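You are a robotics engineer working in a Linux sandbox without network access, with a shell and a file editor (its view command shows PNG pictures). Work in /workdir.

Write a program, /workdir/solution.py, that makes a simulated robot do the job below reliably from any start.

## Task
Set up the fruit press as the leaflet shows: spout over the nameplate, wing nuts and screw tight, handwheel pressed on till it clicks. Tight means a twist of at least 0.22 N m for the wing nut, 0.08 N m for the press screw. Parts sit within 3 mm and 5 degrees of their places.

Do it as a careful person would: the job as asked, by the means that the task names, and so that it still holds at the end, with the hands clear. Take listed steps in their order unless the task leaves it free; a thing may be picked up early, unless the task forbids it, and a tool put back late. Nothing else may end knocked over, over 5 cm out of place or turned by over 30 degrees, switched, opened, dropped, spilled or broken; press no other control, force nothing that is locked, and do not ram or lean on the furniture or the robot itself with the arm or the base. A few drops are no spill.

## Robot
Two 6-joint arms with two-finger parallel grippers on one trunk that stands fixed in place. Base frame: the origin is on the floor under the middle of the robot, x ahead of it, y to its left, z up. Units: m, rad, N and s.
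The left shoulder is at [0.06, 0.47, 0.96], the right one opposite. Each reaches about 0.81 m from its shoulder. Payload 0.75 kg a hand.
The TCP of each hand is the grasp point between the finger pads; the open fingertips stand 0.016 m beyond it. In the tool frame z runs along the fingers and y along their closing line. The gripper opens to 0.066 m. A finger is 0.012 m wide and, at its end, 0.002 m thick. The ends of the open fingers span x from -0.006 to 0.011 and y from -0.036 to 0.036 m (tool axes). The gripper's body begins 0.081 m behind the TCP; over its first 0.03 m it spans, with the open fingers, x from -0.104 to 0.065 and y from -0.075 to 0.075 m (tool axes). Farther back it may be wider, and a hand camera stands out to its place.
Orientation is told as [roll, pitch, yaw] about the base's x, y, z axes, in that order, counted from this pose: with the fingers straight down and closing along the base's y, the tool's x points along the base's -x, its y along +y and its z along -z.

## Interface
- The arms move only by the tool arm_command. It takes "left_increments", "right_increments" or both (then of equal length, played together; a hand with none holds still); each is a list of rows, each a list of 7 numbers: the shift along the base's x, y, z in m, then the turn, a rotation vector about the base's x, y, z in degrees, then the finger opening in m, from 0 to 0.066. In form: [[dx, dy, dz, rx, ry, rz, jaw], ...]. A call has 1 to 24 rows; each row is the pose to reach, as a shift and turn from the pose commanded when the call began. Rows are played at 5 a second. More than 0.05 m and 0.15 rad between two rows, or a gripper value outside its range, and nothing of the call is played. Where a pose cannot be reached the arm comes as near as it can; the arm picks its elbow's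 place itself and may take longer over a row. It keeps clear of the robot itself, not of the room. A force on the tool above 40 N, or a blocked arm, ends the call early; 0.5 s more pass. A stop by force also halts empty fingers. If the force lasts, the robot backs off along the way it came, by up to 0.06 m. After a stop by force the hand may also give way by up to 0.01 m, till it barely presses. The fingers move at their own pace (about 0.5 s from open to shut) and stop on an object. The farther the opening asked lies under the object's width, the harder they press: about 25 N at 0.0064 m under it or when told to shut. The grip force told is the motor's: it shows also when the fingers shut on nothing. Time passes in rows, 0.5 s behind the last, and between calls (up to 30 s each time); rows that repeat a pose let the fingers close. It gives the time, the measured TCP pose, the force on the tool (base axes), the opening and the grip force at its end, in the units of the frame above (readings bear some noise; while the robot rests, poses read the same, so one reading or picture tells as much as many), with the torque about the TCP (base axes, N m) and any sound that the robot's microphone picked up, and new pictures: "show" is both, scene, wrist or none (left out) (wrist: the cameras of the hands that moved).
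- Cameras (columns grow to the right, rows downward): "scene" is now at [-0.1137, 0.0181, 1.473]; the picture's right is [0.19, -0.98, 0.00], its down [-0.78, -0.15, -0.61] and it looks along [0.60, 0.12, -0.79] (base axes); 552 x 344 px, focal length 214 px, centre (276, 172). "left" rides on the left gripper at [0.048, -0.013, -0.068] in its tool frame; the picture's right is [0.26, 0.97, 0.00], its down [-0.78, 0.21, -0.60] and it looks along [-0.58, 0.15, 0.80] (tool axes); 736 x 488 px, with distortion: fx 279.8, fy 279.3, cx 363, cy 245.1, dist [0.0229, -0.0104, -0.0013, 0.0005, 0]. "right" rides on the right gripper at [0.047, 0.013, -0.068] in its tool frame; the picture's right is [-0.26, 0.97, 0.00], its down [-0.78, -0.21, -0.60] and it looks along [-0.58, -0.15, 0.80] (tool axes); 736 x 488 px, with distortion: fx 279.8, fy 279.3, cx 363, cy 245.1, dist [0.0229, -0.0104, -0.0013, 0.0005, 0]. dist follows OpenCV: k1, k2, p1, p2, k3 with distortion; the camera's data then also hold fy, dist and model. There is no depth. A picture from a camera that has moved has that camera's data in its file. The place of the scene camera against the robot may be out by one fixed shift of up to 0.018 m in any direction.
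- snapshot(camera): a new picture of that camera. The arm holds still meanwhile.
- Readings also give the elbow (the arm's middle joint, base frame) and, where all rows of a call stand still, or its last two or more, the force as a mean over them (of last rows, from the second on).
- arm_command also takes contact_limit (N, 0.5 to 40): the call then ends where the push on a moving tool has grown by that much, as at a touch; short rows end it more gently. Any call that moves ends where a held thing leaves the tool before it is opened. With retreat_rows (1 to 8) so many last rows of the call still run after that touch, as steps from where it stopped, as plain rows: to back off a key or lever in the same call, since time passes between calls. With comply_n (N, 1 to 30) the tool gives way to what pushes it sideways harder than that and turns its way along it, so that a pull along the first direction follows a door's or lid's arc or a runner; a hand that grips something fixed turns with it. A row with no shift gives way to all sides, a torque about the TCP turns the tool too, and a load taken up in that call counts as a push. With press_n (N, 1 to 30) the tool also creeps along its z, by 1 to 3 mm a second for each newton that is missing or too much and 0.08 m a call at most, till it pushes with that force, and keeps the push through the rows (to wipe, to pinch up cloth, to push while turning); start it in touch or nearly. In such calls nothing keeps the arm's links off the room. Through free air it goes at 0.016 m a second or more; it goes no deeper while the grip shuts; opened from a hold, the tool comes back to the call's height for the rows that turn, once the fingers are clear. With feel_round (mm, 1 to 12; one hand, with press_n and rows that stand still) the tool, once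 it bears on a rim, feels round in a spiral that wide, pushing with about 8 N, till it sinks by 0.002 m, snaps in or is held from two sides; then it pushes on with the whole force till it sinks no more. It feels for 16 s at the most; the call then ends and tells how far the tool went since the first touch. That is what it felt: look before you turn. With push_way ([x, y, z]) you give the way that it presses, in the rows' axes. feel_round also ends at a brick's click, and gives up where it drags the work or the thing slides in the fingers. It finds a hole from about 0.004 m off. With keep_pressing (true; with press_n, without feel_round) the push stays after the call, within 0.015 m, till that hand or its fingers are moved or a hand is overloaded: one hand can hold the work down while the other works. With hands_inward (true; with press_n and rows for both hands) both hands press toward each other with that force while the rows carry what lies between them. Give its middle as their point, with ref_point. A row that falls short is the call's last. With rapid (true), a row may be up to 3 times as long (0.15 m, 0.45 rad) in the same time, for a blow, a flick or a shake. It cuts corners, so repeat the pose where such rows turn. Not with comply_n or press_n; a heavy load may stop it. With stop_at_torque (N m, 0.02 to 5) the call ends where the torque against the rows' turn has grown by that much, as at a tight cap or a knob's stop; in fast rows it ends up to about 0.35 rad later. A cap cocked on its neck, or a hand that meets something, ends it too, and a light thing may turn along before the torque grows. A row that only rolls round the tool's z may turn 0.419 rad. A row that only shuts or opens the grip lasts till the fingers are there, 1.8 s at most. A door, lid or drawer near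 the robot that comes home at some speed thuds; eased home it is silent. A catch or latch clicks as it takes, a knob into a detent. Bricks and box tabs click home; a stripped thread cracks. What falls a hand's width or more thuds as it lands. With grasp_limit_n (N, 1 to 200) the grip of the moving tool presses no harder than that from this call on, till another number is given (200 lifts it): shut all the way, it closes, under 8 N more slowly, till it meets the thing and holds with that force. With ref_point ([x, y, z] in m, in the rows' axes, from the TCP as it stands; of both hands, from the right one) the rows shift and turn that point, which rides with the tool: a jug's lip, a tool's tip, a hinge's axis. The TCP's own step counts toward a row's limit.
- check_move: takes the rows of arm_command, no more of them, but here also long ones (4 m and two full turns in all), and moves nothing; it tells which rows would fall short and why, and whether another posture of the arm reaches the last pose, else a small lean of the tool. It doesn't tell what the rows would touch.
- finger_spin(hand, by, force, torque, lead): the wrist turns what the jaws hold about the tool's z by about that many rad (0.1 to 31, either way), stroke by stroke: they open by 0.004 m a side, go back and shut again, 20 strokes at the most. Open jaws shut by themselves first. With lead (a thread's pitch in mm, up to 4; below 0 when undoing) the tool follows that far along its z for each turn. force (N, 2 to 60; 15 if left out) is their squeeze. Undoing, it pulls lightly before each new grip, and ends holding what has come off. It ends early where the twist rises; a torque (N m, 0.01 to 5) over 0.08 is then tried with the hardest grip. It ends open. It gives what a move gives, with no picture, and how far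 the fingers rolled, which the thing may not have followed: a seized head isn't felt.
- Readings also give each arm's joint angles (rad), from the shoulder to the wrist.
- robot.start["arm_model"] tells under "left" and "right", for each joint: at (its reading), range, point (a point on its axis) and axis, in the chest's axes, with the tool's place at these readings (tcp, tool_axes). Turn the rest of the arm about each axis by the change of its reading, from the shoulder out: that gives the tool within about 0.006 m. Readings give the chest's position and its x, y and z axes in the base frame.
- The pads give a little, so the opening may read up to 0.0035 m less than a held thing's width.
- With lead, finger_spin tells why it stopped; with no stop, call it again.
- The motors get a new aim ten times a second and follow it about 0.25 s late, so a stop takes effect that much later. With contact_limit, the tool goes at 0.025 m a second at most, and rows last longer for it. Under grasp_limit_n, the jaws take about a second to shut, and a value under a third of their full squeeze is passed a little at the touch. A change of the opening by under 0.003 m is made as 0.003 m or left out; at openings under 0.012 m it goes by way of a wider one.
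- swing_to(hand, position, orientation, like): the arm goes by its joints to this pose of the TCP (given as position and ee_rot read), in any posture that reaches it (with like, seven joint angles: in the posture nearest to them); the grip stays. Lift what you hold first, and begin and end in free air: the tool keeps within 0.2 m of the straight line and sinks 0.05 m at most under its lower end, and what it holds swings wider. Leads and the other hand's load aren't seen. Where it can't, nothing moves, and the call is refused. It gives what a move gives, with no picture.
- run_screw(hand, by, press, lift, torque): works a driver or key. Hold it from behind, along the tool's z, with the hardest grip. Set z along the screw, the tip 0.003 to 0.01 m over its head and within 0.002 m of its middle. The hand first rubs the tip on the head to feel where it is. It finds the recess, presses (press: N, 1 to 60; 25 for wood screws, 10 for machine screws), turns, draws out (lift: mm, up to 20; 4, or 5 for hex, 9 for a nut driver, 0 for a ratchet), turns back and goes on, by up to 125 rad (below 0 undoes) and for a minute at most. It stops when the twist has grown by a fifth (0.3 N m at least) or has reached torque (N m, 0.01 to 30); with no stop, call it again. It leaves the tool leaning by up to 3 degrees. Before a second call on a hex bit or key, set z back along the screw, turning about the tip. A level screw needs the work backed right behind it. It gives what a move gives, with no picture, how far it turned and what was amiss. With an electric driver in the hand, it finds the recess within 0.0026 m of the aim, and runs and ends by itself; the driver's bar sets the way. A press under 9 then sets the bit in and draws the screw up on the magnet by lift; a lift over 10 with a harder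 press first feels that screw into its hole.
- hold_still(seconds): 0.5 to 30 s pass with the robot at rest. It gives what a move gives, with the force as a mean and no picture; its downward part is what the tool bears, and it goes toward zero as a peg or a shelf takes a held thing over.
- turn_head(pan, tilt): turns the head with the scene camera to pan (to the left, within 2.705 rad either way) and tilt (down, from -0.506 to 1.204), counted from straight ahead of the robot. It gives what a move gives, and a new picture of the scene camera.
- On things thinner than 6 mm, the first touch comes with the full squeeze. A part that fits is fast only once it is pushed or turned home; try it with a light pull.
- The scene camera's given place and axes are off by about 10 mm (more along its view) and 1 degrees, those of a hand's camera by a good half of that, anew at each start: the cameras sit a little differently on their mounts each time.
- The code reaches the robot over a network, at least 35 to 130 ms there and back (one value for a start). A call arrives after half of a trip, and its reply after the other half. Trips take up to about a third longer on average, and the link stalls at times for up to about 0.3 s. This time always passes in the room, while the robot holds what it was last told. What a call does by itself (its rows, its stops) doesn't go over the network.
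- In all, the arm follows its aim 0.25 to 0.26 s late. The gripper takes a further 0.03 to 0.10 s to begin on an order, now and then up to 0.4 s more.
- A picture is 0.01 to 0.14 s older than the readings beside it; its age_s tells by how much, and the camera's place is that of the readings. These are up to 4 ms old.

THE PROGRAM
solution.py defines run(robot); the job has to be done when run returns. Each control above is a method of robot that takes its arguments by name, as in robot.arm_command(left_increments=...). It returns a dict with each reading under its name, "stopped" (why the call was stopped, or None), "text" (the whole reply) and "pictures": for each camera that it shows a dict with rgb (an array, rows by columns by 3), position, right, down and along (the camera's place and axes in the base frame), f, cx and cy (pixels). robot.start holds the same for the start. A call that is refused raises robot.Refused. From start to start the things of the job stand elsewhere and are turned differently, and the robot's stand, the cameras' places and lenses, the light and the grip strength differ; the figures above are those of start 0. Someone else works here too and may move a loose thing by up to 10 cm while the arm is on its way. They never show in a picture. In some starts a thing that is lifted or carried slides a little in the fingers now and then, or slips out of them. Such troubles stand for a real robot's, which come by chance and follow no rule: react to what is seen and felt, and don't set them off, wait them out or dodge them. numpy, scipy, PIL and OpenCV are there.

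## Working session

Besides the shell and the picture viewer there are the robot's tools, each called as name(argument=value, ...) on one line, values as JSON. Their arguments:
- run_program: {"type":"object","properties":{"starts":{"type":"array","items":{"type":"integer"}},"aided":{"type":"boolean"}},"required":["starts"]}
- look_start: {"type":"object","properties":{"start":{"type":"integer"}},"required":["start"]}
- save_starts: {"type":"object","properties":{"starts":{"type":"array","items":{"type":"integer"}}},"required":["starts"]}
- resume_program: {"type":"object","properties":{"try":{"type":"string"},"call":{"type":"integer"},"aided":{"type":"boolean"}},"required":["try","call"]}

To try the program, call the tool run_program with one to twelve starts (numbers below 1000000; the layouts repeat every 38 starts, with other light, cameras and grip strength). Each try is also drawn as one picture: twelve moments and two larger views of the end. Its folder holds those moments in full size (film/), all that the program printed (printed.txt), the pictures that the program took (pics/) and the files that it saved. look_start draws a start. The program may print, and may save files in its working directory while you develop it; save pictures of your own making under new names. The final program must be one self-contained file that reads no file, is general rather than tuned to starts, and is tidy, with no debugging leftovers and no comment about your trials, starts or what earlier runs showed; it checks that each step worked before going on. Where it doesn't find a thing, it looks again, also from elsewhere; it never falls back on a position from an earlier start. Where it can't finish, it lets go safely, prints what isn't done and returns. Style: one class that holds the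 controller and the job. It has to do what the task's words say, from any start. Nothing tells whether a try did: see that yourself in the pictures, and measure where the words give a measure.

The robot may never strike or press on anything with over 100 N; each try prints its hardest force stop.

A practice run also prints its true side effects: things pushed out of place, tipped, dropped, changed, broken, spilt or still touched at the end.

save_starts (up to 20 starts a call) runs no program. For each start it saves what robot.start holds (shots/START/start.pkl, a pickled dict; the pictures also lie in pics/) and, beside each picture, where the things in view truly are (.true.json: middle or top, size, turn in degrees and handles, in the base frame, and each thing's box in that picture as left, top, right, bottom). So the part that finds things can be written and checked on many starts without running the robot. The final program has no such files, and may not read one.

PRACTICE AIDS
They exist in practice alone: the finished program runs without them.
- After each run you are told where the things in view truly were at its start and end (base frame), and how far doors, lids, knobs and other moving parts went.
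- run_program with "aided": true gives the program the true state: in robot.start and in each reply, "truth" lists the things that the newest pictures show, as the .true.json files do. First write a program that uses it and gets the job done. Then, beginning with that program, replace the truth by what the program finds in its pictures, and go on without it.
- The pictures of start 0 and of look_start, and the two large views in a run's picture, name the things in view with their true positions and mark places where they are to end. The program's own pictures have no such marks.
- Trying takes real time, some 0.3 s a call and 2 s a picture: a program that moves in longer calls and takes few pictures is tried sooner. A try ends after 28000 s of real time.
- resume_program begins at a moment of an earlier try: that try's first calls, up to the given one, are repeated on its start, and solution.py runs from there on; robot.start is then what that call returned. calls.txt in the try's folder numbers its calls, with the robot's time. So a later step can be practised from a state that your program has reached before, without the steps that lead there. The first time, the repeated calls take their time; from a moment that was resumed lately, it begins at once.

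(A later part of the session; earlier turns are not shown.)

View /workdir/runs/051_start1012/film.png

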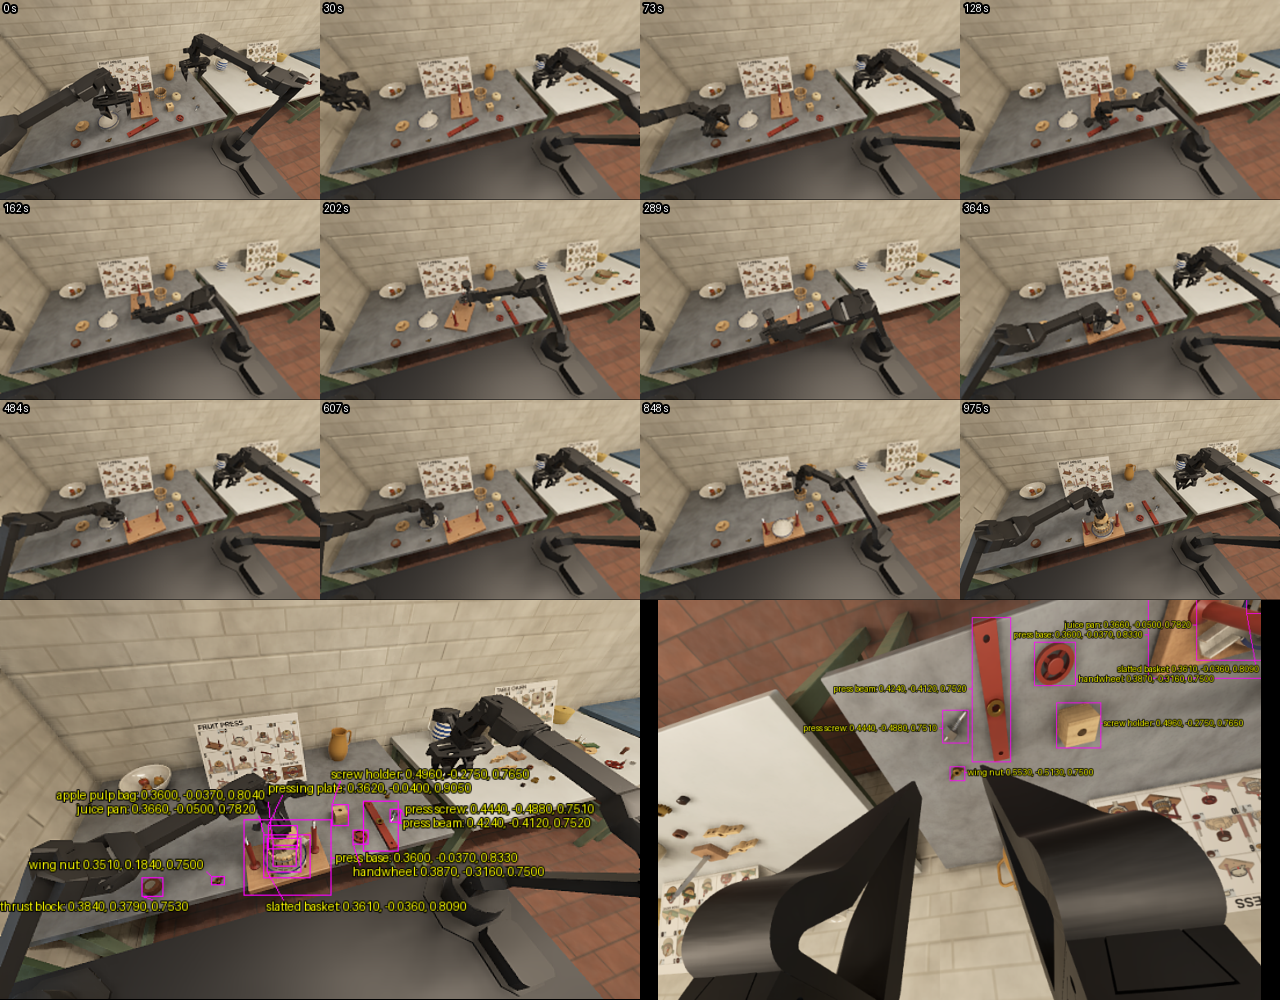

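```bash
cd /workdir; cat src/b_parts.py src/c_cam.py src/d_const.py
```

```text
RIGHTING = 5.0


def base_shape():
    items = box((-128.7, 128.7), (-78.4, 78.4), (0, 28.4))
    for side in (-1, 1):
        items += flank(3.6, -126, 3.6, 126, 30, at(0, side * 0.0758, 0.026) @ rot_y(PI / 2))
        items += flank(3.6, -76, 3.6, 76, 20, at(side * 0.1261, 0, 0.026) @ rot_x(PI / 2))
        post = at(side * 0.1)
        items += lathe([(16.8, 29.6), (16.8, 34.4), (8.7, 39.6)], 0, post)
        items += ring(16.8, 29.6, 24, post) + ring(16.8, 34.4, 24, post)
        items += lathe([(8.7, 39.6), (8.7, 149.7)], 26, post) + ring(8.7, 149.7, 20, post)
        items += lathe([(3.85, 149.7), (3.85, 184)], 12, post) + ring(3.85, 149.7, 10, post) + ring(3.85, 184, 12, post)
        for y in (-0.0531, 0.0531):
            pin = at(side * 0.0531, y)
            items += lathe([(3.8, 29.6), (3.8, 37.4), (1.5, 41)], 2, pin) + ring(3.8, 29.6, 10, pin)
    return model(items)


def pan_shape():
    items = tube(65.6, 70, 0, 24, 0.197) + lathe([(66, 0), (66, 3.5)], 0) + flank(69.9, 0, 69.9, 22, 4)
    items += bulge([(70, 22), (70, 24)], 80, 0.2) + bulge([(-65.4, 22), (-65.4, 24)], 80, 0.2) + ring(69.9, 1.4, 30, gap=0.25)
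    items += box((-12.7, 12.7), (-99.8, -60), (0, 3.5)) + line((-12.7, -99.8, 3.5), (12.7, -99.8, 3.5), 8)
    for s in (-1, 1):
        items += box((s * 12.7, s * 15.8), (-99.8, -68), (0, 17.6)) + line((s * 12.8, -64.1, 24), (s * 13.7, -68.6, 24), 3)
        items += outline([(s * x, y, 17.6) for x, y in ((12.7, -70), (12.7, -99.8), (15.8, -99.8), (15.8, -70))],
                         (10, 1, 10, 0))
        for y in (-0.0397, 0.0397):
            items += lathe([(3, 3.5), (3, 9.5), (1.15, 12)], 2, at(s * 0.0397, y)) + ring(1.15, 12, 4, at(s * 0.0397, y))
    return model(items)


def basket_shape():
    return model(tube(44, 50.8, 0, 69.2) + flank(50.7, 5, 50.7, 69.2, 10)
                 + ring(43.9, 0, 30) + ring(43.9, 69.2, 71) + ring(50.7, 69.2, 71))


def basket_pattern():
    """How the picture's grain runs on the basket: along the hoops, and between them along the slats."""
    items = tube(44, 50.8, 0, 69.2) + ring(47.3, 69.3, 20) + [item for z in (12, 17, 52, 57) for item in ring(51.8, z, 25)]
    for angle in around(24):
        items += line((43.9, 0, -5), (43.9, 0, 75), 3, rot_z(angle)) + line((50.9, 0, 20), (50.9, 0, 50), 2, rot_z(angle))
    return model(items)


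def bag_shape():
    belly = [(37, 2), (39.1, 10), (39.7, 20), (38.7, 31), (33.3, 38.6)]
    return model(lathe(belly, 0) + bulge(belly, 72) + lathe([(6.8, 38.6), (6.8, 51)], 2)
                 + lathe([(6.8, 51), (11.9, 59)], 0) + ring(11.9, 59, 29))


def plate_shape():
    return model(lathe([(41.9, 0), (41.9, 11.7)], 3) + ring(41.9, 11.7, 70) + lathe([(20.5, 11.7), (20.5, 35.5)], 6)
                 + ring(20.5, 35.5, 40) + lathe([(5, 35.5), (5, 39.5), (3, 45.8)], 2) + ring(3, 45.8, 8))


def block_shape():
    return model(lathe([(24.7, 0), (24.7, 23.6)], 8) + ring(24.7, 23.6, 50) + underside(ring(24.7, 0, 50) + ring(5.3, 0, 20))
                 + lathe([(14, 23.6), (14, 26.1)], 0) + ring(14, 26.1, 40))


def beam_shape():
    corners = [(-118.1, -15.9), (118.1, -15.9), (118.1, 15.9), (-118.1, 15.9)]
    items = box((-118.1, 118.1), (-15.9, 15.9), (0, 15.8))
    items += outline([(*c, 15.8) for c in corners], (44, 10)) + outline([(*c, 0) for c in corners], (16, 4))
    items += lathe([(14.25, 15.8), (14.25, 23.6)], 2) + ring(14.25, 23.6, 30) + ring(6.4, 23.6, 20)
    return model(items + ring(4.6, 15.8, 16, at(0.1)) + ring(4.6, 15.8, 16, at(-0.1)))


def nut_shape():
    items = lathe([(9.35, 0), (9.35, 10.6)], 4) + ring(9.35, 10.6, 24) + ring(4.2, 10.6, 16) + ring(9.35, 0, 16)
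    items += underside(ring(4.2, 0, 16))
    wing = [(10.4, 1.5), (20.2, 13.3), (18.9, 17.9), (15.5, 19.7), (6.7, 10.6)]
    for s in (-1, 1):
        items += solid([(s * x, y, z) for x, z in wing for y in (-1.9, 1.9)])
        for y in (-1.9, 1.9):
            items += outline([(s * x, y, z) for x, z in wing], (5, 2, 2, 4, 0))
        for x, z in wing[1:3]:
            items += line((s * x, -1.9, z), (s * x, 1.9, z), 2)
    return model(items)


def screw_shape():
    hexagon = [(14.4 * np.sin(a), 14.4 * np.cos(a)) for a in np.arange(6) * PI / 3]
    items = lathe([(4.75, 0), (4.75, 18)], 8) + ring(4.4, 0, 10) + lathe([(5.65, 18), (5.65, 38.8)], 8)
    items += lathe([(4.8, 52.7), (4.8, 62), (3.65, 64.6)], 0) + flank(4.8, 52.7, 4.8, 62, 6) + ring(3.65, 64.6, 10)
    items += solid([(*c, z) for c in hexagon for z in (38.8, 52.7)])
    for z in (38.8, 52.7):
        items += outline([(*c, z) for c in hexagon], (6,))
    return model(items + [item for c in hexagon for item in line((*c, 38.8), (*c, 52.7), 6)])


def wheel_shape():
    items = tube(20.7, 27.9, 3.4, 14.8) + ring(27.9, 14.8, 50) + ring(20.7, 14.8, 40) + flank(27.9, 3.4, 27.9, 14.8, 5)
    items += lathe([(11.8, 0), (11.8, 18.4)], 2) + lathe([(11.8, 18.4), (9, 20)], 0) + ring(11.8, 18.4, 24)
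    return model(items + underside(ring(27.9, 3.4, 50) + ring(20.7, 3.4, 40) + ring(12.1, 0, 24) + ring(5.5, 0, 20)))


def holder_shape():
    corners = [(-24.9, -24.9), (24.9, -24.9), (24.9, 24.9), (-24.9, 24.9)]
    items = box((-25, 25), (-25, 25), (0, 50)) + outline([(*c, 50) for c in corners], (14,)) + ring(7.4, 50, 20)
    return model(items + [item for c in corners for item in line((*c, 0), (*c, 50), 10)])


def grasp(height, past, openings, side=0.0, turn=0.0, skew=0.0, drawback=0.0, rest=EYE, leans=range(-48, 67, 6)):
    """A way to hold a part, at all leans of the tool.  The spot held lies at this height and so far to the side, and
    the tips go past it; there is an opening to take and one to let go.  With a skew the part turns into line as the
    fingers shut.  A drawback keeps the grasp for want of a better one."""
    spot = apply(rest @ rot_z(turn), np.array([0, side, height]) * MM)
    return [Record(opening=openings[0] * MM, release=openings[1] * MM, drawback=drawback, lean=abs(lean), skewed=bool(skew),
                   **{key: inverse(rest) @ pointing(spot, turn + angle, lean) @ at(-0.001, 0, (past - 17) * MM)
                      for key, angle in (("pose", skew), ("hold", 0.0))})
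            for lean in np.radians(leans)]


def righting(height, past, openings):
    """Ways to hold a toppled part along its x axis, from all round."""
    return [way for turn in (PI / 2, -PI / 2) for way in grasp(height, past, openings, 0, turn, 0, RIGHTING, EYE, range(-180, 180, 6))]


def tipped(shape, tilt):
    """How a shape lies on a table at the origin when it is tipped so far about its x axis."""
    corners = apply(rot_x(tilt), shape.corners)
    return at(0, -(corners[:, 1].min() + corners[:, 1].max()) / 2, -corners[:, 2].min()) @ rot_x(tilt)


def part(shape, tint, sure, period=0.0, seat=0.0, entry=0.0, grasps=(), proud=0.0, rough=1, rest=EYE, falls=(), pattern=None):
    """The tint is brightness, redness and yellowness beside the table; a fit of the sure quality leaves no doubt.
    A part looks the same after a turn by its period (0: after any).  Its seat is its height on the press, its entry
    the way down to that, and it may stay so proud when let go.  Its rest is how it lies on a table at the origin;
    after a fall it may be tipped by one of some angles.  A pattern may show better than the shape in a blurred picture."""
    flat = apply(rest, shape.corners)[:, :2]
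    flat = flat[ConvexHull(flat).vertices]
    rim = np.vstack([np.linspace(a, b, int(np.linalg.norm(b - a) / 0.015) + 1, False)
                     for a, b in zip(flat, np.roll(flat, -1, 0))])
    return Record(shape=shape, tint=np.array(tint), sure=sure, period=period, seat=seat * MM, entry=entry * MM,
                  grasps=grasps, proud=proud * MM, rough=rough, rest=rest, area=ConvexHull(flat).volume,
                  radius=np.linalg.norm(flat, axis=1).max(), height=apply(rest, shape.corners)[:, 2].max(),
                  footprint=apply(inverse(rest), np.c_[rim, np.zeros(len(rim))]), pattern=pattern or shape,
                  falls=[tipped(shape, tilt) for tilt in np.radians(falls)])


def choices(name, drawback=RIGHTING):
    """The hands and grasps for a part that have less than this drawback."""
    return [(hand, index) for hand in HANDS for index, way in enumerate(PARTS[name].grasps) if way.drawback < drawback]


def aloft(name, pose):
    """Whether a part at this pose is clear of the table."""
    return apply(pose, PARTS[name].shape.corners)[:, 2].min() > TABLE + 0.02


def nearest_rest(name, pose):
    return min([PARTS[name].rest] + PARTS[name].falls, key=lambda rest: abs(tilt_of(rest) - tilt_of(pose)))


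def level(name, pose):
    return abs(tilt_of(pose) - tilt_of(nearest_rest(name, pose))) < 0.1


def toppled(name, pose):
    return nearest_rest(name, pose) is not PARTS[name].rest


LYING = at(z=0.0108) @ rot_y(np.radians(79)) @ at(z=-0.032)
NUT_GRASPS = grasp(6, 4.5, (36, 30)) + grasp(13, 8, (58, 52), turn=PI / 2, drawback=1.0) + righting(13, 5, (58, 52))
NUT_GRASPS += [way for skew in (-0.45, 0.45) for way in grasp(6, 4.5, (46, 36), skew=skew, drawback=1.2)]
SCREW_GRASPS = [way for turn in (0, PI) for skew in (0, -0.6, 0.6)
                for way in grasp(45.8, 6, (46 + 25 * abs(skew), 40), 0, turn, skew, 2 * abs(skew), LYING)]
PAN_GRASPS = [way for turn in np.radians(np.arange(-150, 151, 15)) if abs(wrap(turn - PI / 4, PI / 2)) > 0.1
              for side, way_round in ((67.4, 0), (-67.4, PI)) for way in grasp(16, 8, (20, 14), side, turn + way_round)[::2]]
BEAM_GRASPS = grasp(9, 6, (50, 42)) + grasp(9, 6, (40, 40), drawback=0.3)
BEAM_GRASPS += [way for turn in np.radians([45, 70, 90, 110, 135]) for way in grasp(19, 2.5, (42, 38), 0, turn, drawback=0.9)[8:]]
BASKET_GRASPS = grasp(58, 12, (26, 18), 47.5) + grasp(58, 12, (26, 18), -47.5)
BLOCK_GRASPS = grasp(14, 8, (66, 60)) + righting(12, 6, (66, 66))
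WHEEL_GRASPS = grasp(8, 6, (66, 66)) + righting(9.5, 6, (66, 66))
PARTS = {
    "base": part(base_shape(), (0.08, 0.09, 0.085), 1.48, PI),
    "pan": part(pan_shape(), (0.43, 0.005, 0.016), 1.38, 2 * PI, 29.6, 13, PAN_GRASPS),
    "basket": part(basket_shape(), (-0.2, 0.05, 0.07), 1.22, 0, 33.1, 11, BASKET_GRASPS, pattern=basket_pattern()),
    "plate": part(plate_shape(), (0.2, 0.06, 0.095), 1.4, 0, 76.5, 30, grasp(25, 7, (58, 50))),
    "block": part(block_shape(), (-0.35, 0.14, 0.05), 1.6, 0, 112, 12, BLOCK_GRASPS, falls=(90, 180)),
    "beam": part(beam_shape(), (-0.35, 0.28, 0.045), 1.65, PI, 149.7, 37, BEAM_GRASPS),
    "holder": part(holder_shape(), (0.25, 0.04, 0.078), 1.6, PI / 2),
    "bag": part(bag_shape(), (0.3, 0.02, 0.06), 1.52, 0, 33.1, 70, grasp(51, 6, (42, 30)), 7, rough=3),
    "wheel": part(wheel_shape(), (-0.5, 0.27, 0.04), 1.6, 0, 194.3, 14, WHEEL_GRASPS, 2.5, falls=(90, 180)),
    "nut1": part(nut_shape(), (-0.6, 0.1, 0.15), 1.38, PI, 165.5, 21, NUT_GRASPS, 7.7, falls=(90, 180)),
    "nut2": part(nut_shape(), (-0.6, 0.1, 0.15), 1.38, PI, 165.5, 21, NUT_GRASPS, 7.7, falls=(90, 180)),
    "screw": part(screw_shape(), (-0.1, 0.007, 0.009), 1.0, 2 * PI, 141.6, 35, SCREW_GRASPS, 9.4, rest=LYING),
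}
# ---------------------------------------------------------------- pictures


def camera_pose(picture):
    u, _, v = np.linalg.svd(np.array([picture["right"], picture["down"], picture["along"]]).T)
    return frame(u @ v, picture["position"])


def prepare(picture, gain=1.0):
    """A picture as brightness and two colour contrasts, with its lens."""
    rgb = np.asarray(picture["rgb"], np.float32)
    r, g, b = cv2.split(rgb * gain)
    tones = cv2.GaussianBlur(cv2.merge([(r + g + b) / 3, (r - g) * 1.2, ((r + g) / 2 - b) * 1.2]), (0, 0), 0.6)
    smooth = cv2.GaussianBlur(tones, (0, 0), 1.0)
    gx, gy = cv2.Sobel(smooth, -1, 1, 0) / 8, cv2.Sobel(smooth, -1, 0, 1) / 8
    xx, xy, yy = (gx * gx).sum(2), (gx * gy).sum(2), (gy * gy).sum(2)
    return Record(rgb=rgb, tones=tones, anchored=False, grain=np.dstack([xx - yy, 2 * xy]) / (xx + yy + 16)[..., None],
                  slope=np.sqrt(xx + yy), focal=np.array([picture["f"], picture["fy"]]),
                  centre=np.array([picture["cx"], picture["cy"]]), lens=np.array(picture["dist"], float))


def suited(view, name):
    """The picture as it suits a part: the bright steel of the screw has only faint edges."""
    return view.keen if name == "screw" else view


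def blurred(view, name, blur):
    """The picture with its grain blurred, the more so the larger the part that is sought."""
    grain = cv2.GaussianBlur(suited(view, name).grain, (0, 0), blur + 10 * PARTS[name].radius)
    return Record(**{**vars(view), "grain": grain})


def project(view, points):
    depth = np.maximum(points[..., 2], 1e-4)
    x, y, k = points[..., 0] / depth, points[..., 1] / depth, view.lens
    r = np.minimum(x * x + y * y, 3.0)
    gain = 1 + r * (k[0] + r * (k[1] + r * k[4]))
    return np.stack([x * gain + 2 * k[2] * x * y + k[3] * (r + 2 * x * x),
                     y * gain + k[2] * (r + 2 * y * y) + 2 * k[3] * x * y], -1) * view.focal + view.centre


def rays(view, pixels):
    matrix = np.array([[view.focal[0], 0, view.centre[0]], [0, view.focal[1], view.centre[1]], [0, 0, 1]])
    flat = cv2.undistortPoints(np.array(pixels, float).reshape(-1, 1, 2), matrix, view.lens).reshape(-1, 2)
    return np.c_[flat, np.ones(len(flat))]


def sample(image, pixels, border=cv2.BORDER_REPLICATE):
    return cv2.remap(image, pixels.astype(np.float32), None, cv2.INTER_LINEAR, borderMode=border)


def commonest(colours):
    """The middle one of the colours that have the commonest hue."""
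    hues = np.diff(np.log(colours + 1))
    tree = cKDTree(hues)
    return np.median(colours[max(tree.query_ball_point(hues[::len(hues) // 200 + 1], 0.04), key=len)], 0)


def in_sight(view, points):
    """Which points, given in the camera's frame, lie within the picture."""
    pixels = project(view, points)
    return (points[..., 2] > 0.01) & ((pixels > 3) & (pixels < np.array(view.rgb.shape[1::-1]) - 4)).all(-1)


def visible_edges(view, shape, pose, others=()):
    """Indices, points, pixels and normals of the edges that show; poses are in the camera's frame."""
    eye = inverse(pose)[:3, 3]
    edges = contour(shape, eye)
    index = np.flatnonzero(np.isfinite(edges[:, 0]))
    index = index[in_sight(view, apply(pose, edges[index, :3]))]
    index = index[~hidden(shape, edges[index, :3], eye, -0.0002)]
    for other, other_pose in others:
        back = inverse(other_pose)
        index = index[~hidden(other, apply(back @ pose, edges[index, :3]), back[:3, 3], 0.0007)]
    points = edges[index, :3]
    pixels = project(view, apply(pose, points))
    along = project(view, apply(pose, points + edges[index, 3:] * 1e-4)) - pixels
    along /= np.linalg.norm(along, axis=1, keepdims=True) + 1e-12
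    return index, points, pixels, along[:, ::-1] * [-1, 1]


def nearest_edges(view, pixels, normals, reach):
    """For each pixel, how far along its normal the likeliest edge lies, and how much to trust it."""
    steps = np.arange(-reach - 1, reach + 1.01, 0.5)
    spots = pixels[:, None] + steps[:, None] * normals[:, None]
    profile = sum(sample(view.tones, spots + k * normals[:, None, ::-1] * [1, -1]) for k in (-1, 0, 1)) / 3
    slope = np.linalg.norm(profile[:, 2:] - profile[:, :-2], axis=2)
    middle, steps = slope[:, 1:-1], steps[2:-2]
    peak = (middle >= slope[:, :-2]) & (middle > slope[:, 2:])
    best = (peak * np.minimum(middle, 20 + 0.2 * middle) * np.exp(-((steps / reach) ** 2))).argmax(1)
    row = np.arange(len(best))
    a, b, c = slope[row, best], slope[row, best + 1], slope[row, best + 2]
    found = peak[row, best]
    return steps[best] + found * 0.25 * (a - c) / np.minimum(a - 2 * b + c, -1e-6), found * np.clip((b - 2) / 6, 0, 1)


def edge_rates(view, pose, points, normals):
    """How each edge point moves along its normal as the shape steps in its own frame."""
    seen = apply(pose, points)
    pixels = project(view, seen)
    rate = np.stack([((project(view, seen + 1e-5 * axis) - pixels) * normals).sum(1) for axis in pose[:3, :3].T], 1)
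    return pixels, np.c_[rate, np.cross(points, rate)] / 1e-5


def agreement(view, pixels, normals):
    """How well the picture's grain runs along an outline, for each of its placings."""
    nx, ny = normals.T
    return (sample(view.grain, pixels, cv2.BORDER_CONSTANT) * np.c_[nx * nx - ny * ny, 2 * nx * ny]).sum(2).mean(1)


def fit_edges(view, shape, pose, prior, information, others=(), reaches=(6, 4, 3, 2, 2)):
    """Draws the shape onto the picture's edges; gives its pose, how well it matches and how sure that is."""
    for reach in reaches:
        index, points, pixels, normals = visible_edges(view, shape, pose, others)
        if len(points) < 12:
            return Record(pose=pose, score=0.0, count=0, share=0.0, likeness=0.0)
        gap, trust = nearest_edges(view, pixels, normals, reach)
        targets = pixels + gap[:, None] * normals
        for width in (0.5, 0.3, 0.22, 0.22):
            pixels, rates = edge_rates(view, pose, points, normals)
            miss = ((targets - pixels) * normals).sum(1)
            weight = trust / (1 + (miss / (width * reach)) ** 2) ** 2
            total = (rates.T * weight) @ rates + information
            pose = pose @ step(np.linalg.solve(total, (rates.T * weight) @ miss - information @ between(prior, pose)))
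    slack = 0.4 * reach * np.maximum(1, 0.15 / apply(pose, points)[:, 2])
    eye = inverse(pose)[:3, 3]
    edges = contour(shape, eye)[:, :3]
    whole = np.sum(~hidden(shape, edges[np.isfinite(edges[:, 0])], eye, -0.0002))
    return Record(pose=pose, information=total, score=np.mean(trust * (np.abs(miss) < slack)), count=len(points),
                  share=len(points) / whole, likeness=agreement(view, pixels[None], normals)[0])


def best_steps(view, shape, pose, spread, others=()):
    """Lets swarms of small steps within the spread find where the shape's edges meet the picture's; the best first."""
    _, points, pixels, normals = (part[::2] for part in visible_edges(view, shape, pose, others))
    if len(points) < 12:
        return []
    scale, (nx, ny) = np.linalg.cholesky(spread), normals.T[..., None]
    rates = edge_rates(view, pose, points, normals)[1] @ scale
    offsets = np.arange(-64, 65)
    spots = pixels[:, None] + offsets[:, None] * normals[:, None]
    slope, grain = sample(view.slope, spots, cv2.BORDER_CONSTANT), sample(view.grain, spots)
    edges = (slope == cv2.dilate(slope, np.ones((1, 3)))) * np.clip(slope / 3, 0, 1)
    edges *= np.maximum(grain[..., 0] * (nx * nx - ny * ny) + grain[..., 1] * 2 * nx * ny, 0)
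    chance = np.random.default_rng(0)
    swarms = chance.normal(0, 1.3, (8, 10, 6))
    for stride in np.geomspace(0.8, 0.06, 12):
        swarms = swarms.repeat(8, 1) + chance.normal(0, stride, (8, 80, 6))
        blur = np.maximum(0.5 * stride * np.linalg.norm(rates, axis=1), 1.0)[:, None]
        near = np.max([np.roll(edges, k, 1) * np.exp(-0.5 * (k / blur) ** 2) for k in range(-12, 13)], 0)
        merit = near[np.arange(len(near)), np.clip(swarms @ rates.T + 64.5, 0, 128).astype(int)].mean(2)
        merit -= 0.002 * (swarms**2).sum(2)
        swarms = np.take_along_axis(swarms, np.argsort(-merit)[:, :10, None], 1)
    return [pose @ step(scale @ swarms[k, 0]) for k in np.argsort(-merit.max(1))[:2]]


def best_shift(view, shape, pose, radius, others=()):
    """Slides the shape's outline over the picture; gives the pose at which it matches best, and how well."""
    _, _, pixels, normals = visible_edges(view, shape, pose, others)
    if len(pixels) < 12:
        return pose, 0.0
    thin = max(1, len(pixels) // 150)
    shifts = np.mgrid[-radius:radius + 1:2, -radius:radius + 1:2].reshape(2, -1).T
    match = agreement(view, pixels[::thin] + shifts[:, None], normals[::thin])
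    a, b = rays(view, [pixels.mean(0), pixels.mean(0) + shifts[match.argmax()]])
    return step(np.r_[0, 0, 0, np.cross(unit(a), unit(b))]) @ pose, float(match.max())


def fit_part(view, name, prior, spread, others, thorough=True):
    """Fits a part within the spread about a pose; a thorough fit tries more starts where the first leaves doubt."""
    def fit_from(start, reaches):
        fit = fit_edges(view, shape, start, prior, information, others, np.maximum(reaches, 2 * PARTS[name].rough))
        fit.surprise = np.sqrt(between(prior, fit.pose) @ information @ between(prior, fit.pose))
        return fit

    view, shape, information = suited(view, name), PARTS[name].shape, np.linalg.inv(spread)
    blur = 280 * np.sqrt(np.linalg.eigvalsh(spread[:3, :3])[-1]) / np.linalg.norm(prior[:3, 3])
    start = best_shift(view, shape, prior, int(min(3 * blur, 70)), others)[0] if blur > 1.5 else prior
    best = fit_from(start, (10, 8, 6, 4, 3, 2, 2) if blur > 8 else (5, 4, 3, 2, 2))
    for again in (False, True):
        if thorough and (0.45 < best.score < 0.72 if again else best.score < 0.9):
            starts = best_steps(view, shape, best.pose if again else prior, spread, others)
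            best = max([best] + [fit_from(start, (4, 3, 2, 2)) for start in starts], key=lambda fit: fit.score - 0.015 * fit.surprise)
    return best


# ---------------------------------------------------------------- the job

ORDER = ("pan", "basket", "bag", "plate", "block", "beam", "nut1", "nut2", "screw", "wheel")
# The parts that have play in their places.
FREE = ORDER[:5]
# What a part is centred on: the mate, the height on it, and how far that counts against the base's middle.
MATES = {"bag": ("basket", 0.03, 0.3), "plate": ("basket", 0.06, 0.3), "block": ("plate", 0.04, 0.3),
         "screw": ("beam", 0.0236, 1.0), "wheel": ("screw", 0.058, 1.0)}
NUT_THREAD = Record(pitch=0.00125, torque=0.4, creep=0.35, flats=PI, turn=0.0, height=0.002, floor=0.02)
THREADS = {"nut1": NUT_THREAD, "nut2": NUT_THREAD,
           "screw": Record(pitch=0.0015, torque=0.22, creep=0.15, flats=PI / 3, turn=PI / 6, height=0.041, floor=0.0266)}
NUTS, STUDS = ("nut1", "nut2"), (-0.1, 0.1)
# Each part in all the ways it may stand on the base, as a cloud of points.
BUILT = {name: np.vstack([apply(at(stud, 0, PARTS[name].seat, yaw), PARTS[name].shape.cloud)
                          for stud in (STUDS if name in NUTS else [0])
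                          for yaw in {"pan": (0, PI), "nut1": (0, PI / 2)}.get(name, [0])]) for name in ORDER}
PARKED = {hand: pointing((0.3, SHOULDER[hand][1], 1.08), 0.0, 0.2) for hand in HANDS}
OVERVIEW = ((0.34, 0.11, 0.1), (0.43, 0.13, 0.2), (0.25, 0.13, 0.0), (0.26, 0.4, 0.0), (0.34, 0.42, 0.1), (0.42, 0.4, 0.2))
SIDESTEPS = [at(0.035 * np.cos(a), 0.035 * np.sin(a), z) for a in np.arange(6) * PI / 3 for z in (0.02, 0.12)]
PLATFORM = (0.19, 0.838)
UPRIGHT_REACH = 0.562
EMPTY = 0.0015
CELL = 0.005
PERCH_STEP = 0.004
LEANS = [step([0, 0, 0, 0.11 * k * np.cos(a), 0.11 * k * np.sin(a), 0]) for k in range(7) for a in around(max(6 * k, 1))]
SEARCH_STEP = 0.003
SEARCH_GRID = np.mgrid[0.17:0.8:SEARCH_STEP, -0.75:0.75:SEARCH_STEP]
# An arm's unknowns: its joints' offsets, the camera's seat, and a remainder that passes.
JOINTS, SEAT, REMAINDER = slice(0, 6), slice(6, 12), slice(12, 18)
ARM_DOUBT = np.array([22, 16, 16, 45, 30, 36, 3, 3, 7, 6, 6, 6, 1, 1, 1, 3, 3, 3]) * 0.001
HOLD_DOUBT = np.array([0.0015, 0.0012, 0.0015, 0.04, 0.06, 0.04])
STRAY = np.array([0.006, 0.006, 0.006, 0.1, 0.1, 0.15])
CLOSE = np.array([0.0005, 0.0005, 0.001, 0.015, 0.015, 0.01])
FINE = np.array([0.0007, 0.0007, 0.003, 0.015, 0.015, 0.008])
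FAIR = np.array([0.0015, 0.0015, 0.004, 0.025, 0.025, 0.025])
LOOSE = np.array([0.0018, 0.0018, 0.002, 0.035, 0.035, 0.1])
```

```bash
cd /workdir; cat src/e_ctl.py
```

```text
class FruitPress:
    """The controller of both arms, and the job."""

    def __init__(self, robot):
        self.robot = robot
        self.reading = robot.start
        self.aim = {hand: self.measured(hand) for hand in HANDS}
        self.jaw = dict.fromkeys(HANDS, OPEN)
        self.lens = {hand: inverse(self.measured(hand)) @ camera_pose(robot.start["pictures"][hand]) for hand in HANDS}
        self.held = dict.fromkeys(HANDS)
        self.mishaps = {hand: [] for hand in HANDS}
        self.chance = np.random.default_rng(0)
        self.fitted, self.studs, self.table, self.surveys, self.clicked = [], {}, None, 0, False
        self.slots = {name: slice(36 + 6 * i, 42 + 6 * i) for i, name in enumerate(PARTS)}
        self.slots.update(left=slice(0, 18), right=slice(18, 36))
        self.forget()

    def forget(self):
        """Knows nothing of the parts' places, nor of the arms' errors."""
        self.where, self.lost, self.hints, self.followed, self.votes = {}, {}, [], [], 0.0
        self.seat_known, self.calibrated = dict.fromkeys(HANDS, False), dict.fromkeys(HANDS, False)
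        self.error = {hand: np.zeros(18) for hand in HANDS}
        self.spread = np.diag(np.r_[ARM_DOUBT, ARM_DOUBT, np.ones(6 * len(PARTS))] ** 2)
        self.last_seen_from = {hand: self.measured(hand) for hand in HANDS}

    # ------------------------------------------------------------ readings and calibration

    def call(self, name, **arguments):
        reply = getattr(self.robot, name)(**arguments)
        if "left_position" in reply:
            self.reading = reply
        self.clicked |= any(sound in str(reply.get("heard")) for sound in ("snap", "click"))
        return reply

    def measured(self, hand):
        axes = Rotation.from_euler("xyz", self.reading[hand + "_ee_rot"]).as_matrix()
        return frame(axes, self.reading[hand + "_position"]) @ rot_y(PI)

    def joints(self, hand):
        return np.delete(self.reading[hand + "_joint angles"], 2) * MIRROR[hand]

    def width(self, hand):
        return self.reading[hand + "_gripper_width"]

    def force(self, hand):
        return np.array(self.reading[hand + "_force"])

    def tool(self, hand, error=None):
        """Where the tool truly is."""
        error = self.error[hand] if error is None else error
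        q = self.joints(hand)
        read = self.measured(hand) @ inverse(forward(hand, q))
        return read @ forward(hand, q + error[JOINTS]) @ step(error[REMAINDER])

    def seat(self, hand, error=None):
        """The camera in the tool's frame."""
        return self.lens[hand] @ step((self.error[hand] if error is None else error)[SEAT])

    def angles_for(self, hand, pose):
        """The joint readings at which the tool truly has this pose."""
        error = self.error[hand]
        return backward(hand, pose @ step(-error[REMAINDER])) - error[JOINTS]

    def note(self, name, pose, doubt, within=EYE):
        """Takes a part to be at this pose, with a doubt along and about the axes within which it has that pose."""
        slot, axes = self.slots[name], np.kron(np.eye(2), within[:3, :3])
        self.where[name] = pose
        self.spread[slot, :] = self.spread[:, slot] = 0
        self.spread[slot, slot] = axes.T @ np.diag(np.square(doubt)) @ axes

    def drift(self, hand):
        """Lets the remainder of the arm's error fade with the way gone since the last picture."""
        way = between(self.last_seen_from[hand], self.measured(hand))
        keep = 0.97 * np.exp(-np.linalg.norm(way[:3]) / 0.15 - np.linalg.norm(way[3:]) / 0.6)
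        fade = np.r_[np.ones(12), np.full(6, keep)]
        slot = self.slots[hand]
        self.error[hand] = self.error[hand] * fade
        self.spread[slot, :] *= fade[:, None]
        self.spread[:, slot] *= fade
        self.spread[slot, slot] += np.diag(np.r_[np.full(6, 4e-4), np.zeros(6), ARM_DOUBT[REMAINDER]] ** 2 * (1 - keep**2))
        self.last_seen_from[hand] = self.measured(hand)

    def on_press(self, name):
        return name in self.where and aloft(name, self.where[name])

    def loosen(self, shift, name="base"):
        """Allows for a part having slid so far; the press slides as a whole."""
        whole = name in ["base"] + self.fitted
        centre, rates = at(*self.where["base" if whole else name][:3, 3]), np.zeros((len(self.spread), 3))
        slides = [centre @ slide @ inverse(centre) for slide in (at(1e-5), at(y=1e-5), at(yaw=(7e-5 if whole else 2e-4)))]
        for other in ["base"] + list(filter(self.on_press, PARTS)) if whole else [name]:
            rates[self.slots[other]] = np.transpose([between(self.where[other], slide @ self.where[other]) for slide in slides])
        self.spread += rates @ rates.T * (shift / 1e-5) ** 2

    def expect(self, hand, name):
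        """A part's pose in the camera (the fingers' for None), and how that depends on the unknowns."""
        def pose_for(error):
            back = inverse(self.seat(hand, error))
            return back if name is None else back @ inverse(self.tool(hand, error)) @ self.where[name]

        pose = pose_for(self.error[hand])
        rates = np.zeros((6, len(self.spread)))
        rates[:, self.slots[hand]] = np.array([between(pose, pose_for(self.error[hand] + 1e-5 * e))
                                               for e in np.eye(18)]).T / 1e-5
        if name is not None:
            rates[:, self.slots[name]] = np.eye(6)
        return Record(pose=pose, rates=rates, spread=rates @ self.spread @ rates.T)

    def learn(self, expected, fit):
        """Shares out among the unknowns what a fit has shown."""
        gain = self.spread @ expected.rates.T @ np.linalg.inv(expected.spread)
        change = gain @ between(expected.pose, fit.pose)
        self.spread -= gain @ (expected.spread - np.linalg.inv(fit.information)) @ gain.T
        self.spread = (self.spread + self.spread.T) / 2
        for hand in HANDS:
            self.error[hand] = self.error[hand] + change[self.slots[hand]]
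        for name in self.where:
            self.restate(name, step(change[self.slots[name]]))

    def restate(self, name, change):
        """Moves a part's frame, and its doubt with it."""
        slot, rates = self.slots[name], carried(change)
        self.where[name] = self.where[name] @ change
        self.spread[slot, :] = rates @ self.spread[slot, :]
        self.spread[:, slot] = self.spread[:, slot] @ rates.T

    def find_fingers(self, hand, view):
        """Calibrates the camera's seat on the outline of the open fingers."""
        shape, expected = finger_edges(self.width(hand) / MM), self.expect(hand, None)
        _, points, _, normals = visible_edges(view, shape, expected.pose)
        shifts = np.mgrid[-12:13, -12:13, -12:13].reshape(3, -1).T * 1.3 * MM
        match = agreement(view, project(view, apply(expected.pose, points[::3] + shifts[:, None])), normals[::3])
        start = expected.pose @ at(*shifts[match.argmax()])
        fit = fit_edges(view, shape, start, expected.pose, np.linalg.inv(expected.spread))
        if fit.score > 0.85:
            self.learn(expected, fit)
        return fit.score > 0.85

    # ------------------------------------------------------------ looking

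    def picture(self, hand):
        """A picture from the hand's camera; where it is dark, the sum of several."""
        total = 0.0
        for _ in range(16):
            picture = self.call("snapshot", camera=hand)["pictures"][hand]
            total = total + np.asarray(picture["rgb"], np.float32)
            if total.mean() > 40 * (1 + (np.mean(picture["rgb"]) < 20)):
                break
        self.drift(hand)
        view = prepare({**picture, "rgb": total})
        view.keen = prepare({**picture, "rgb": total}, 2.0)
        if not self.seat_known[hand] and self.width(hand) > OPEN - 0.003:
            self.seat_known[hand] = self.find_fingers(hand, view)
        return view

    def screens(self, hand, but):
        """All that may hide a part from this hand's camera, in the camera's frame."""
        back = inverse(self.seat(hand))
        world = back @ inverse(self.tool(hand))
        things = [(PARTS[name].shape, world @ pose) for name, pose in self.where.items() if name != but]
        if self.held[hand] and self.held[hand].name != but:
            things.append((PARTS[self.held[hand].name].shape, back @ self.held[hand].pose))
        return [(gripper(round(self.width(hand) / MM), False), back)] + things

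    def unhidden(self, hand, view, but, points, margin):
        """Which points, given in the camera's frame, show in its picture."""
        shown = in_sight(view, points)
        for shape, pose in self.screens(hand, but):
            shown[shown] = ~hidden(shape, apply(inverse(pose), points[shown]), inverse(pose)[:3, 3], margin)
        return shown

    def match(self, hand, view, name, thorough=True):
        """Fits a part near where it is thought to be."""
        expected = self.expect(hand, name)
        fit = fit_part(view, name, expected.pose, expected.spread, self.screens(hand, name), thorough)
        fit.expected = expected
        return fit

    def sight(self, hand, view, name, least=0.55):
        """Takes over what a fit of the part shows, if it is good; the less of it shows, the better it has to be.
        Where the part does not show as expected, tries whether it has slid or the arm is farther off."""
        fit, before = self.match(hand, view, name), self.spread.copy()
        if fit.count > 50 and (fit.score < 0.72 or fit.surprise > 4.5):
            self.loosen(0.004, name)
            if not view.anchored:
                self.spread[self.slots[hand], self.slots[hand]][REMAINDER, REMAINDER] += np.diag(2 * ARM_DOUBT[REMAINDER]) ** 2
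            wider = self.match(hand, view, name)
            if wider.score > max(0.65, fit.score + (0.1 if fit.surprise < 4.5 else -0.03)):
                fit = wider
            else:
                self.spread = before
        fit.good = fit.score >= (least if fit.count >= 25 else 0.8) and fit.surprise < 6
        if fit.good:
            self.learn(fit.expected, fit)
            view.anchored |= fit.count > 100
            self.calibrated[hand] |= name == "base" and fit.count > 100
        return fit

    def sight_among(self, hand, view, name, poses, doubt):
        """Takes a part to be near the one of these poses that fits best, the likeliest being the first."""
        scores = []
        for pose in poses:
            self.note(name, pose, doubt)
            fit = self.match(hand, view, name, len(poses) < 8)
            scores.append(fit.score * (fit.count >= 25 and fit.surprise < 4))
            if scores[-1] > 0.85:
                break
        self.note(name, poses[int(np.argmax(scores))], doubt)
        return self.sight(hand, view, name).good

    # ------------------------------------------------------------ moving

    def play(self, hand, poses, **options):
        """Plays tool poses, given as readings; tells whether all of them were played."""
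        for first in range(0, len(poses), 24):
            steps = [offset(self.aim[hand], pose) for pose in poses[first:first + 24]]
            rows = [[*map(float, s[:3]), *map(float, np.degrees(s[3:])), float(self.jaw[hand])] for s in steps]
            reply = self.call("arm_command", **{hand + "_increments": rows}, **options)
            if reply["stopped"] or "out of reach" in reply["text"]:
                self.lose_aim(hand)
                return False
            self.aim[hand] = moved(self.aim[hand], steps[-1])
        return True

    def lose_aim(self, hand):
        """After the robot has changed the command by itself, takes the one that holds the arm where it is."""
        self.aim[hand] = self.resting(hand)

    def resting(self, hand):
        """The command under which the joints rest where they are, urged neither way."""
        q = backward(hand, self.measured(hand))
        return forward(hand, q + (self.lag(hand, q, 1) + self.lag(hand, q, -1)) / 2)

    def relax(self, hand):
        self.push(hand, offset(self.aim[hand], self.resting(hand)))

    def lag(self, hand, q, change):
        """How far the command has to lead joints that stick and sag, as they move this way."""
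        span = np.hypot(*(forward(hand, q)[:3, 3] - SHOULDER[hand])[:2])
        return np.radians(np.where(change > 0, [0.1, -0.8 * span, -0.1, 0.1, 0.15, 0.1],
                                   [-0.1, -3.6 * span, -0.75, -0.1, -0.2, -0.1]))

    def correct(self, hand, goal, share):
        """Books a share of what the joints fell short by to the command, so that the next move makes up for it."""
        short = goal - backward(hand, self.measured(hand))
        self.aim[hand] = forward(hand, backward(hand, self.aim[hand]) - share * np.clip(short, -0.04, 0.04))

    def sweep(self, hand, postures):
        """Moves joint by joint through these postures; the shoulder lifts a stretched arm only slowly."""
        postures = [backward(hand, self.aim[hand])] + postures
        goal, change = postures[-1], postures[-1] - postures[-2]
        postures[-1] = goal + self.lag(hand, goal, change)
        poses, shoulder = [self.aim[hand]], postures[0][1]
        for a, b in zip(postures, postures[1:]):
            for share in np.linspace(0, 1, int(np.abs(b - a).max() / 0.01) + 2):
                q = a + (b - a) * share
                pose = forward(hand, q)
                way = offset(poses[-1], pose)
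                heavy = self.span(pose[:3, 3], [hand]) > 0.52 and shoulder - q[1] > (0.02 if self.held[hand] else 0.045)
                if np.linalg.norm(way[:3]) > 0.03 or np.linalg.norm(way[3:]) > 0.11 or share == 1 or heavy:
                    poses.append(pose)
                    shoulder = q[1]
        need(self.play(hand, poses[1:] + poses[-1:] * 2), "the arm was stopped on its way")
        self.correct(hand, goal, 0.5 * (np.abs(change) > 0.05))

    def push(self, hand, way, pace=0.015, **options):
        """Shifts and turns the command along a straight line."""
        count = int(max(np.linalg.norm(way[:3]) / pace, np.linalg.norm(way[3:]) / 0.1)) + 1
        poses = [moved(self.aim[hand], way * min(k / count, 1)) for k in range(1, count + 2)]
        return self.play(hand, poses, **options)

    def nudge(self, hand, way, care=FINE, learn=0.4, pace=0.015):
        """Shifts and turns the tool itself.  A way that is short beside the care spares the stickiest joints."""
        now = self.measured(hand)
        q = backward(hand, now)
        rates = np.array([offset(now, forward(hand, q + 1e-5 * e)) for e in np.eye(6)]).T / 1e-5 / care[:, None]
        ease = np.radians([1, 0.25, 0.7, 1, 1, 1]) * max(1, np.abs(way / care).max() / 2, abs(way[2] / care[2]) * 2) ** 2
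        weight = rates.T @ rates
        change = np.linalg.solve(weight + np.diag(ease**-2), weight @ (backward(hand, moved(now, way)) - q))
        moving = np.abs(change) > np.radians([0.03, 0.15, 0.08, 0.08, 0.06, 0.1])
        command = np.where(moving, q + change + self.lag(hand, q + change, change), backward(hand, self.aim[hand]))
        need(self.push(hand, offset(self.aim[hand], forward(hand, command)), pace), "the hand was stopped")
        self.correct(hand, q + change, learn * moving)

    def settle(self, hand, goal, care=FINE, tries=6):
        """Corrects the command till the tool rests at the goal, within the care."""
        for left in range(tries, -1, -1):
            miss = offset(self.tool(hand), goal)
            there = np.hypot(*miss[:2]) < care[0] and (np.abs(miss) < care).all()
            if there or not left:
                return there
            need(np.linalg.norm(miss[:3]) < 0.12, "the hand is far from its place")
            self.nudge(hand, miss, care)

    def roll(self, hand, start, angle, pace, **options):
        """Rolls the wrist alone by this angle, from a command."""
        count = int(abs(angle) / pace) + 1
        return self.play(hand, [start @ rot_z(angle * min(k / count, 1)) for k in range(count + 2)], **options)

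    def swing(self, hand, pose):
        """A move by the robot's own planner, after which the command is known exactly."""
        angles = Rotation.from_matrix((pose @ rot_y(PI))[:3, :3]).as_euler("xyz")
        self.call("swing_to", hand=hand, position=list(map(float, pose[:3, 3])), orientation=list(map(float, angles)))
        self.aim[hand] = pose

    def set_jaw(self, hand, opening, **options):
        self.jaw[hand] = opening
        return self.play(hand, [self.aim[hand]] * 2, **options)

    # ------------------------------------------------------------ keeping clear

    def obstacles(self, *but):
        clouds = [apply(pose, PARTS[name].shape.cloud) for name, pose in self.where.items() if name not in but]
        return np.vstack(clouds + [np.full((1, 3), 9.0)])

    def clearance(self, pose, jaw, points, load=None):
        """How far the gripper at this pose, with a load, keeps from these points and from the table."""
        bodies = [(gripper(round(jaw / MM)), pose)] + ([(PARTS[load.name].shape, pose @ load.pose)] if load else [])
        least = 0.05
        for shape, place in bodies:
            local = apply(inverse(place), points)
            local = local[((local > shape.corners.min(0) - least) & (local < shape.corners.max(0) + least)).all(1)]
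            least = min(least, distance(shape, local).min()) if len(local) else least
        return least

    def headroom(self, pose, jaw, platform=True, load=None):
        """How far the gripper and its load are above the table, and clear of the robot's own platform."""
        corners = apply(pose, gripper(round(jaw / MM)).corners)
        if load:
            corners = np.vstack([corners, apply(pose @ load.pose, PARTS[load.name].shape.corners)])
        beside = np.maximum(corners[:, 0] - PLATFORM[0], corners[:, 2] - PLATFORM[1]).min() if platform else np.inf
        return min(corners[:, 2].min() - TABLE, beside)

    def route(self, hand, start, end, margin):
        """The shortest way of postures from start to end past all known things; with a narrow margin it may sidestep."""
        points, load, jaw = self.obstacles(), self.held[hand], self.jaw[hand]

        def room(q):
            true = q + self.error[hand][JOINTS]
            pose = forward(hand, true)
            return min(self.clearance(pose, jaw, points, load), self.headroom(pose, jaw, load=load),
                       forearm_clearance(hand, true, points))

        ends = [(forward(hand, q)[:3, 3], min(room(q), margin) - 0.003) for q in (start, end)]

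        @functools.lru_cache(None)
        def clear(i, j):
            a, b = stops[i], stops[j]
            for share in np.linspace(0, 1, int(np.abs(b - a).max() / 0.03) + 2)[1:]:
                q = a + (b - a) * share
                spot = forward(hand, q)[:3, 3]
                if room(q) < min([margin] + [least + 0.15 * np.linalg.norm(spot - place) for place, least in ends]):
                    return False
            return True

        stops = [start, end]
        for q in (start, end):
            stops += [backward(hand, raised(forward(hand, q), height)) for height in (0.04, 0.09, 0.15)]
            stops += [q + np.array([0, -lift, 0, 0, 0.3 * lift, 0]) for lift in (0.1, 0.2, 0.35)]
            stops += [q + np.array([0, -1.4 * fold, fold, 0, 0.4 * fold, 0]) for fold in (0.3, 0.6, 0.9)]
            stops += [backward(hand, sidestep @ forward(hand, q)) for sidestep in SIDESTEPS if margin < 0.01]
        stops = stops[:2] + [q for q in stops[2:] if leeway(q) > -0.05]
        poses = [forward(hand, q) for q in stops]
        queue, done = [(0.0, [0])], set()
        while queue:
            length, path = heapq.heappop(queue)
            if path[-1] in done or (len(path) > 1 and not clear(*path[-2:])):
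                continue
            if path[-1] == 1:
                return [stops[i] for i in path[1:]]
            done.add(path[-1])
            for j in set(range(len(stops))) - done:
                way = offset(poses[path[-1]], poses[j])
                heapq.heappush(queue, (length + np.linalg.norm(way * [1, 1, 1, 0.1, 0.1, 0.1]) + 0.01, path + [j]))
        return None

    def travel(self, hand, goal):
        """Goes to a true pose on a way that keeps clear of all known things."""
        start, end = backward(hand, self.aim[hand]), self.angles_for(hand, goal)
        need(leeway(end) > -0.15, "a pose is out of reach")
        route = next(filter(None, (self.route(hand, start, end, margin) for margin in (0.03, 0.012, 0.006, 0.0))), None)
        need(route, "no free way")
        self.sweep(hand, route)

    def viewpoint(self, hand, target, reach, azimuth, lean, spin=0.0):
        """The tool pose that shows the target from this far, just beyond the fingertips."""
        pose = pointing((0, 0, 0), azimuth, lean, spin)
        lens = self.lens[hand][:3, 3]
        return at(*(target - apply(pose, lens + reach * unit([-0.2, -8 * lens[1], 1])))) @ pose

    def bearing(self, hand, point):
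        return np.arctan2(*(point - SHOULDER[hand])[1::-1])

    def park(self, hand):
        if np.linalg.norm(offset(self.measured(hand), PARKED[hand])[:3]) > 0.08:
            self.travel(hand, PARKED[hand])

    def stand_by(self, working):
        """Gets the other hand out of the way."""
        self.park(HANDS[working == HANDS[0]])
```

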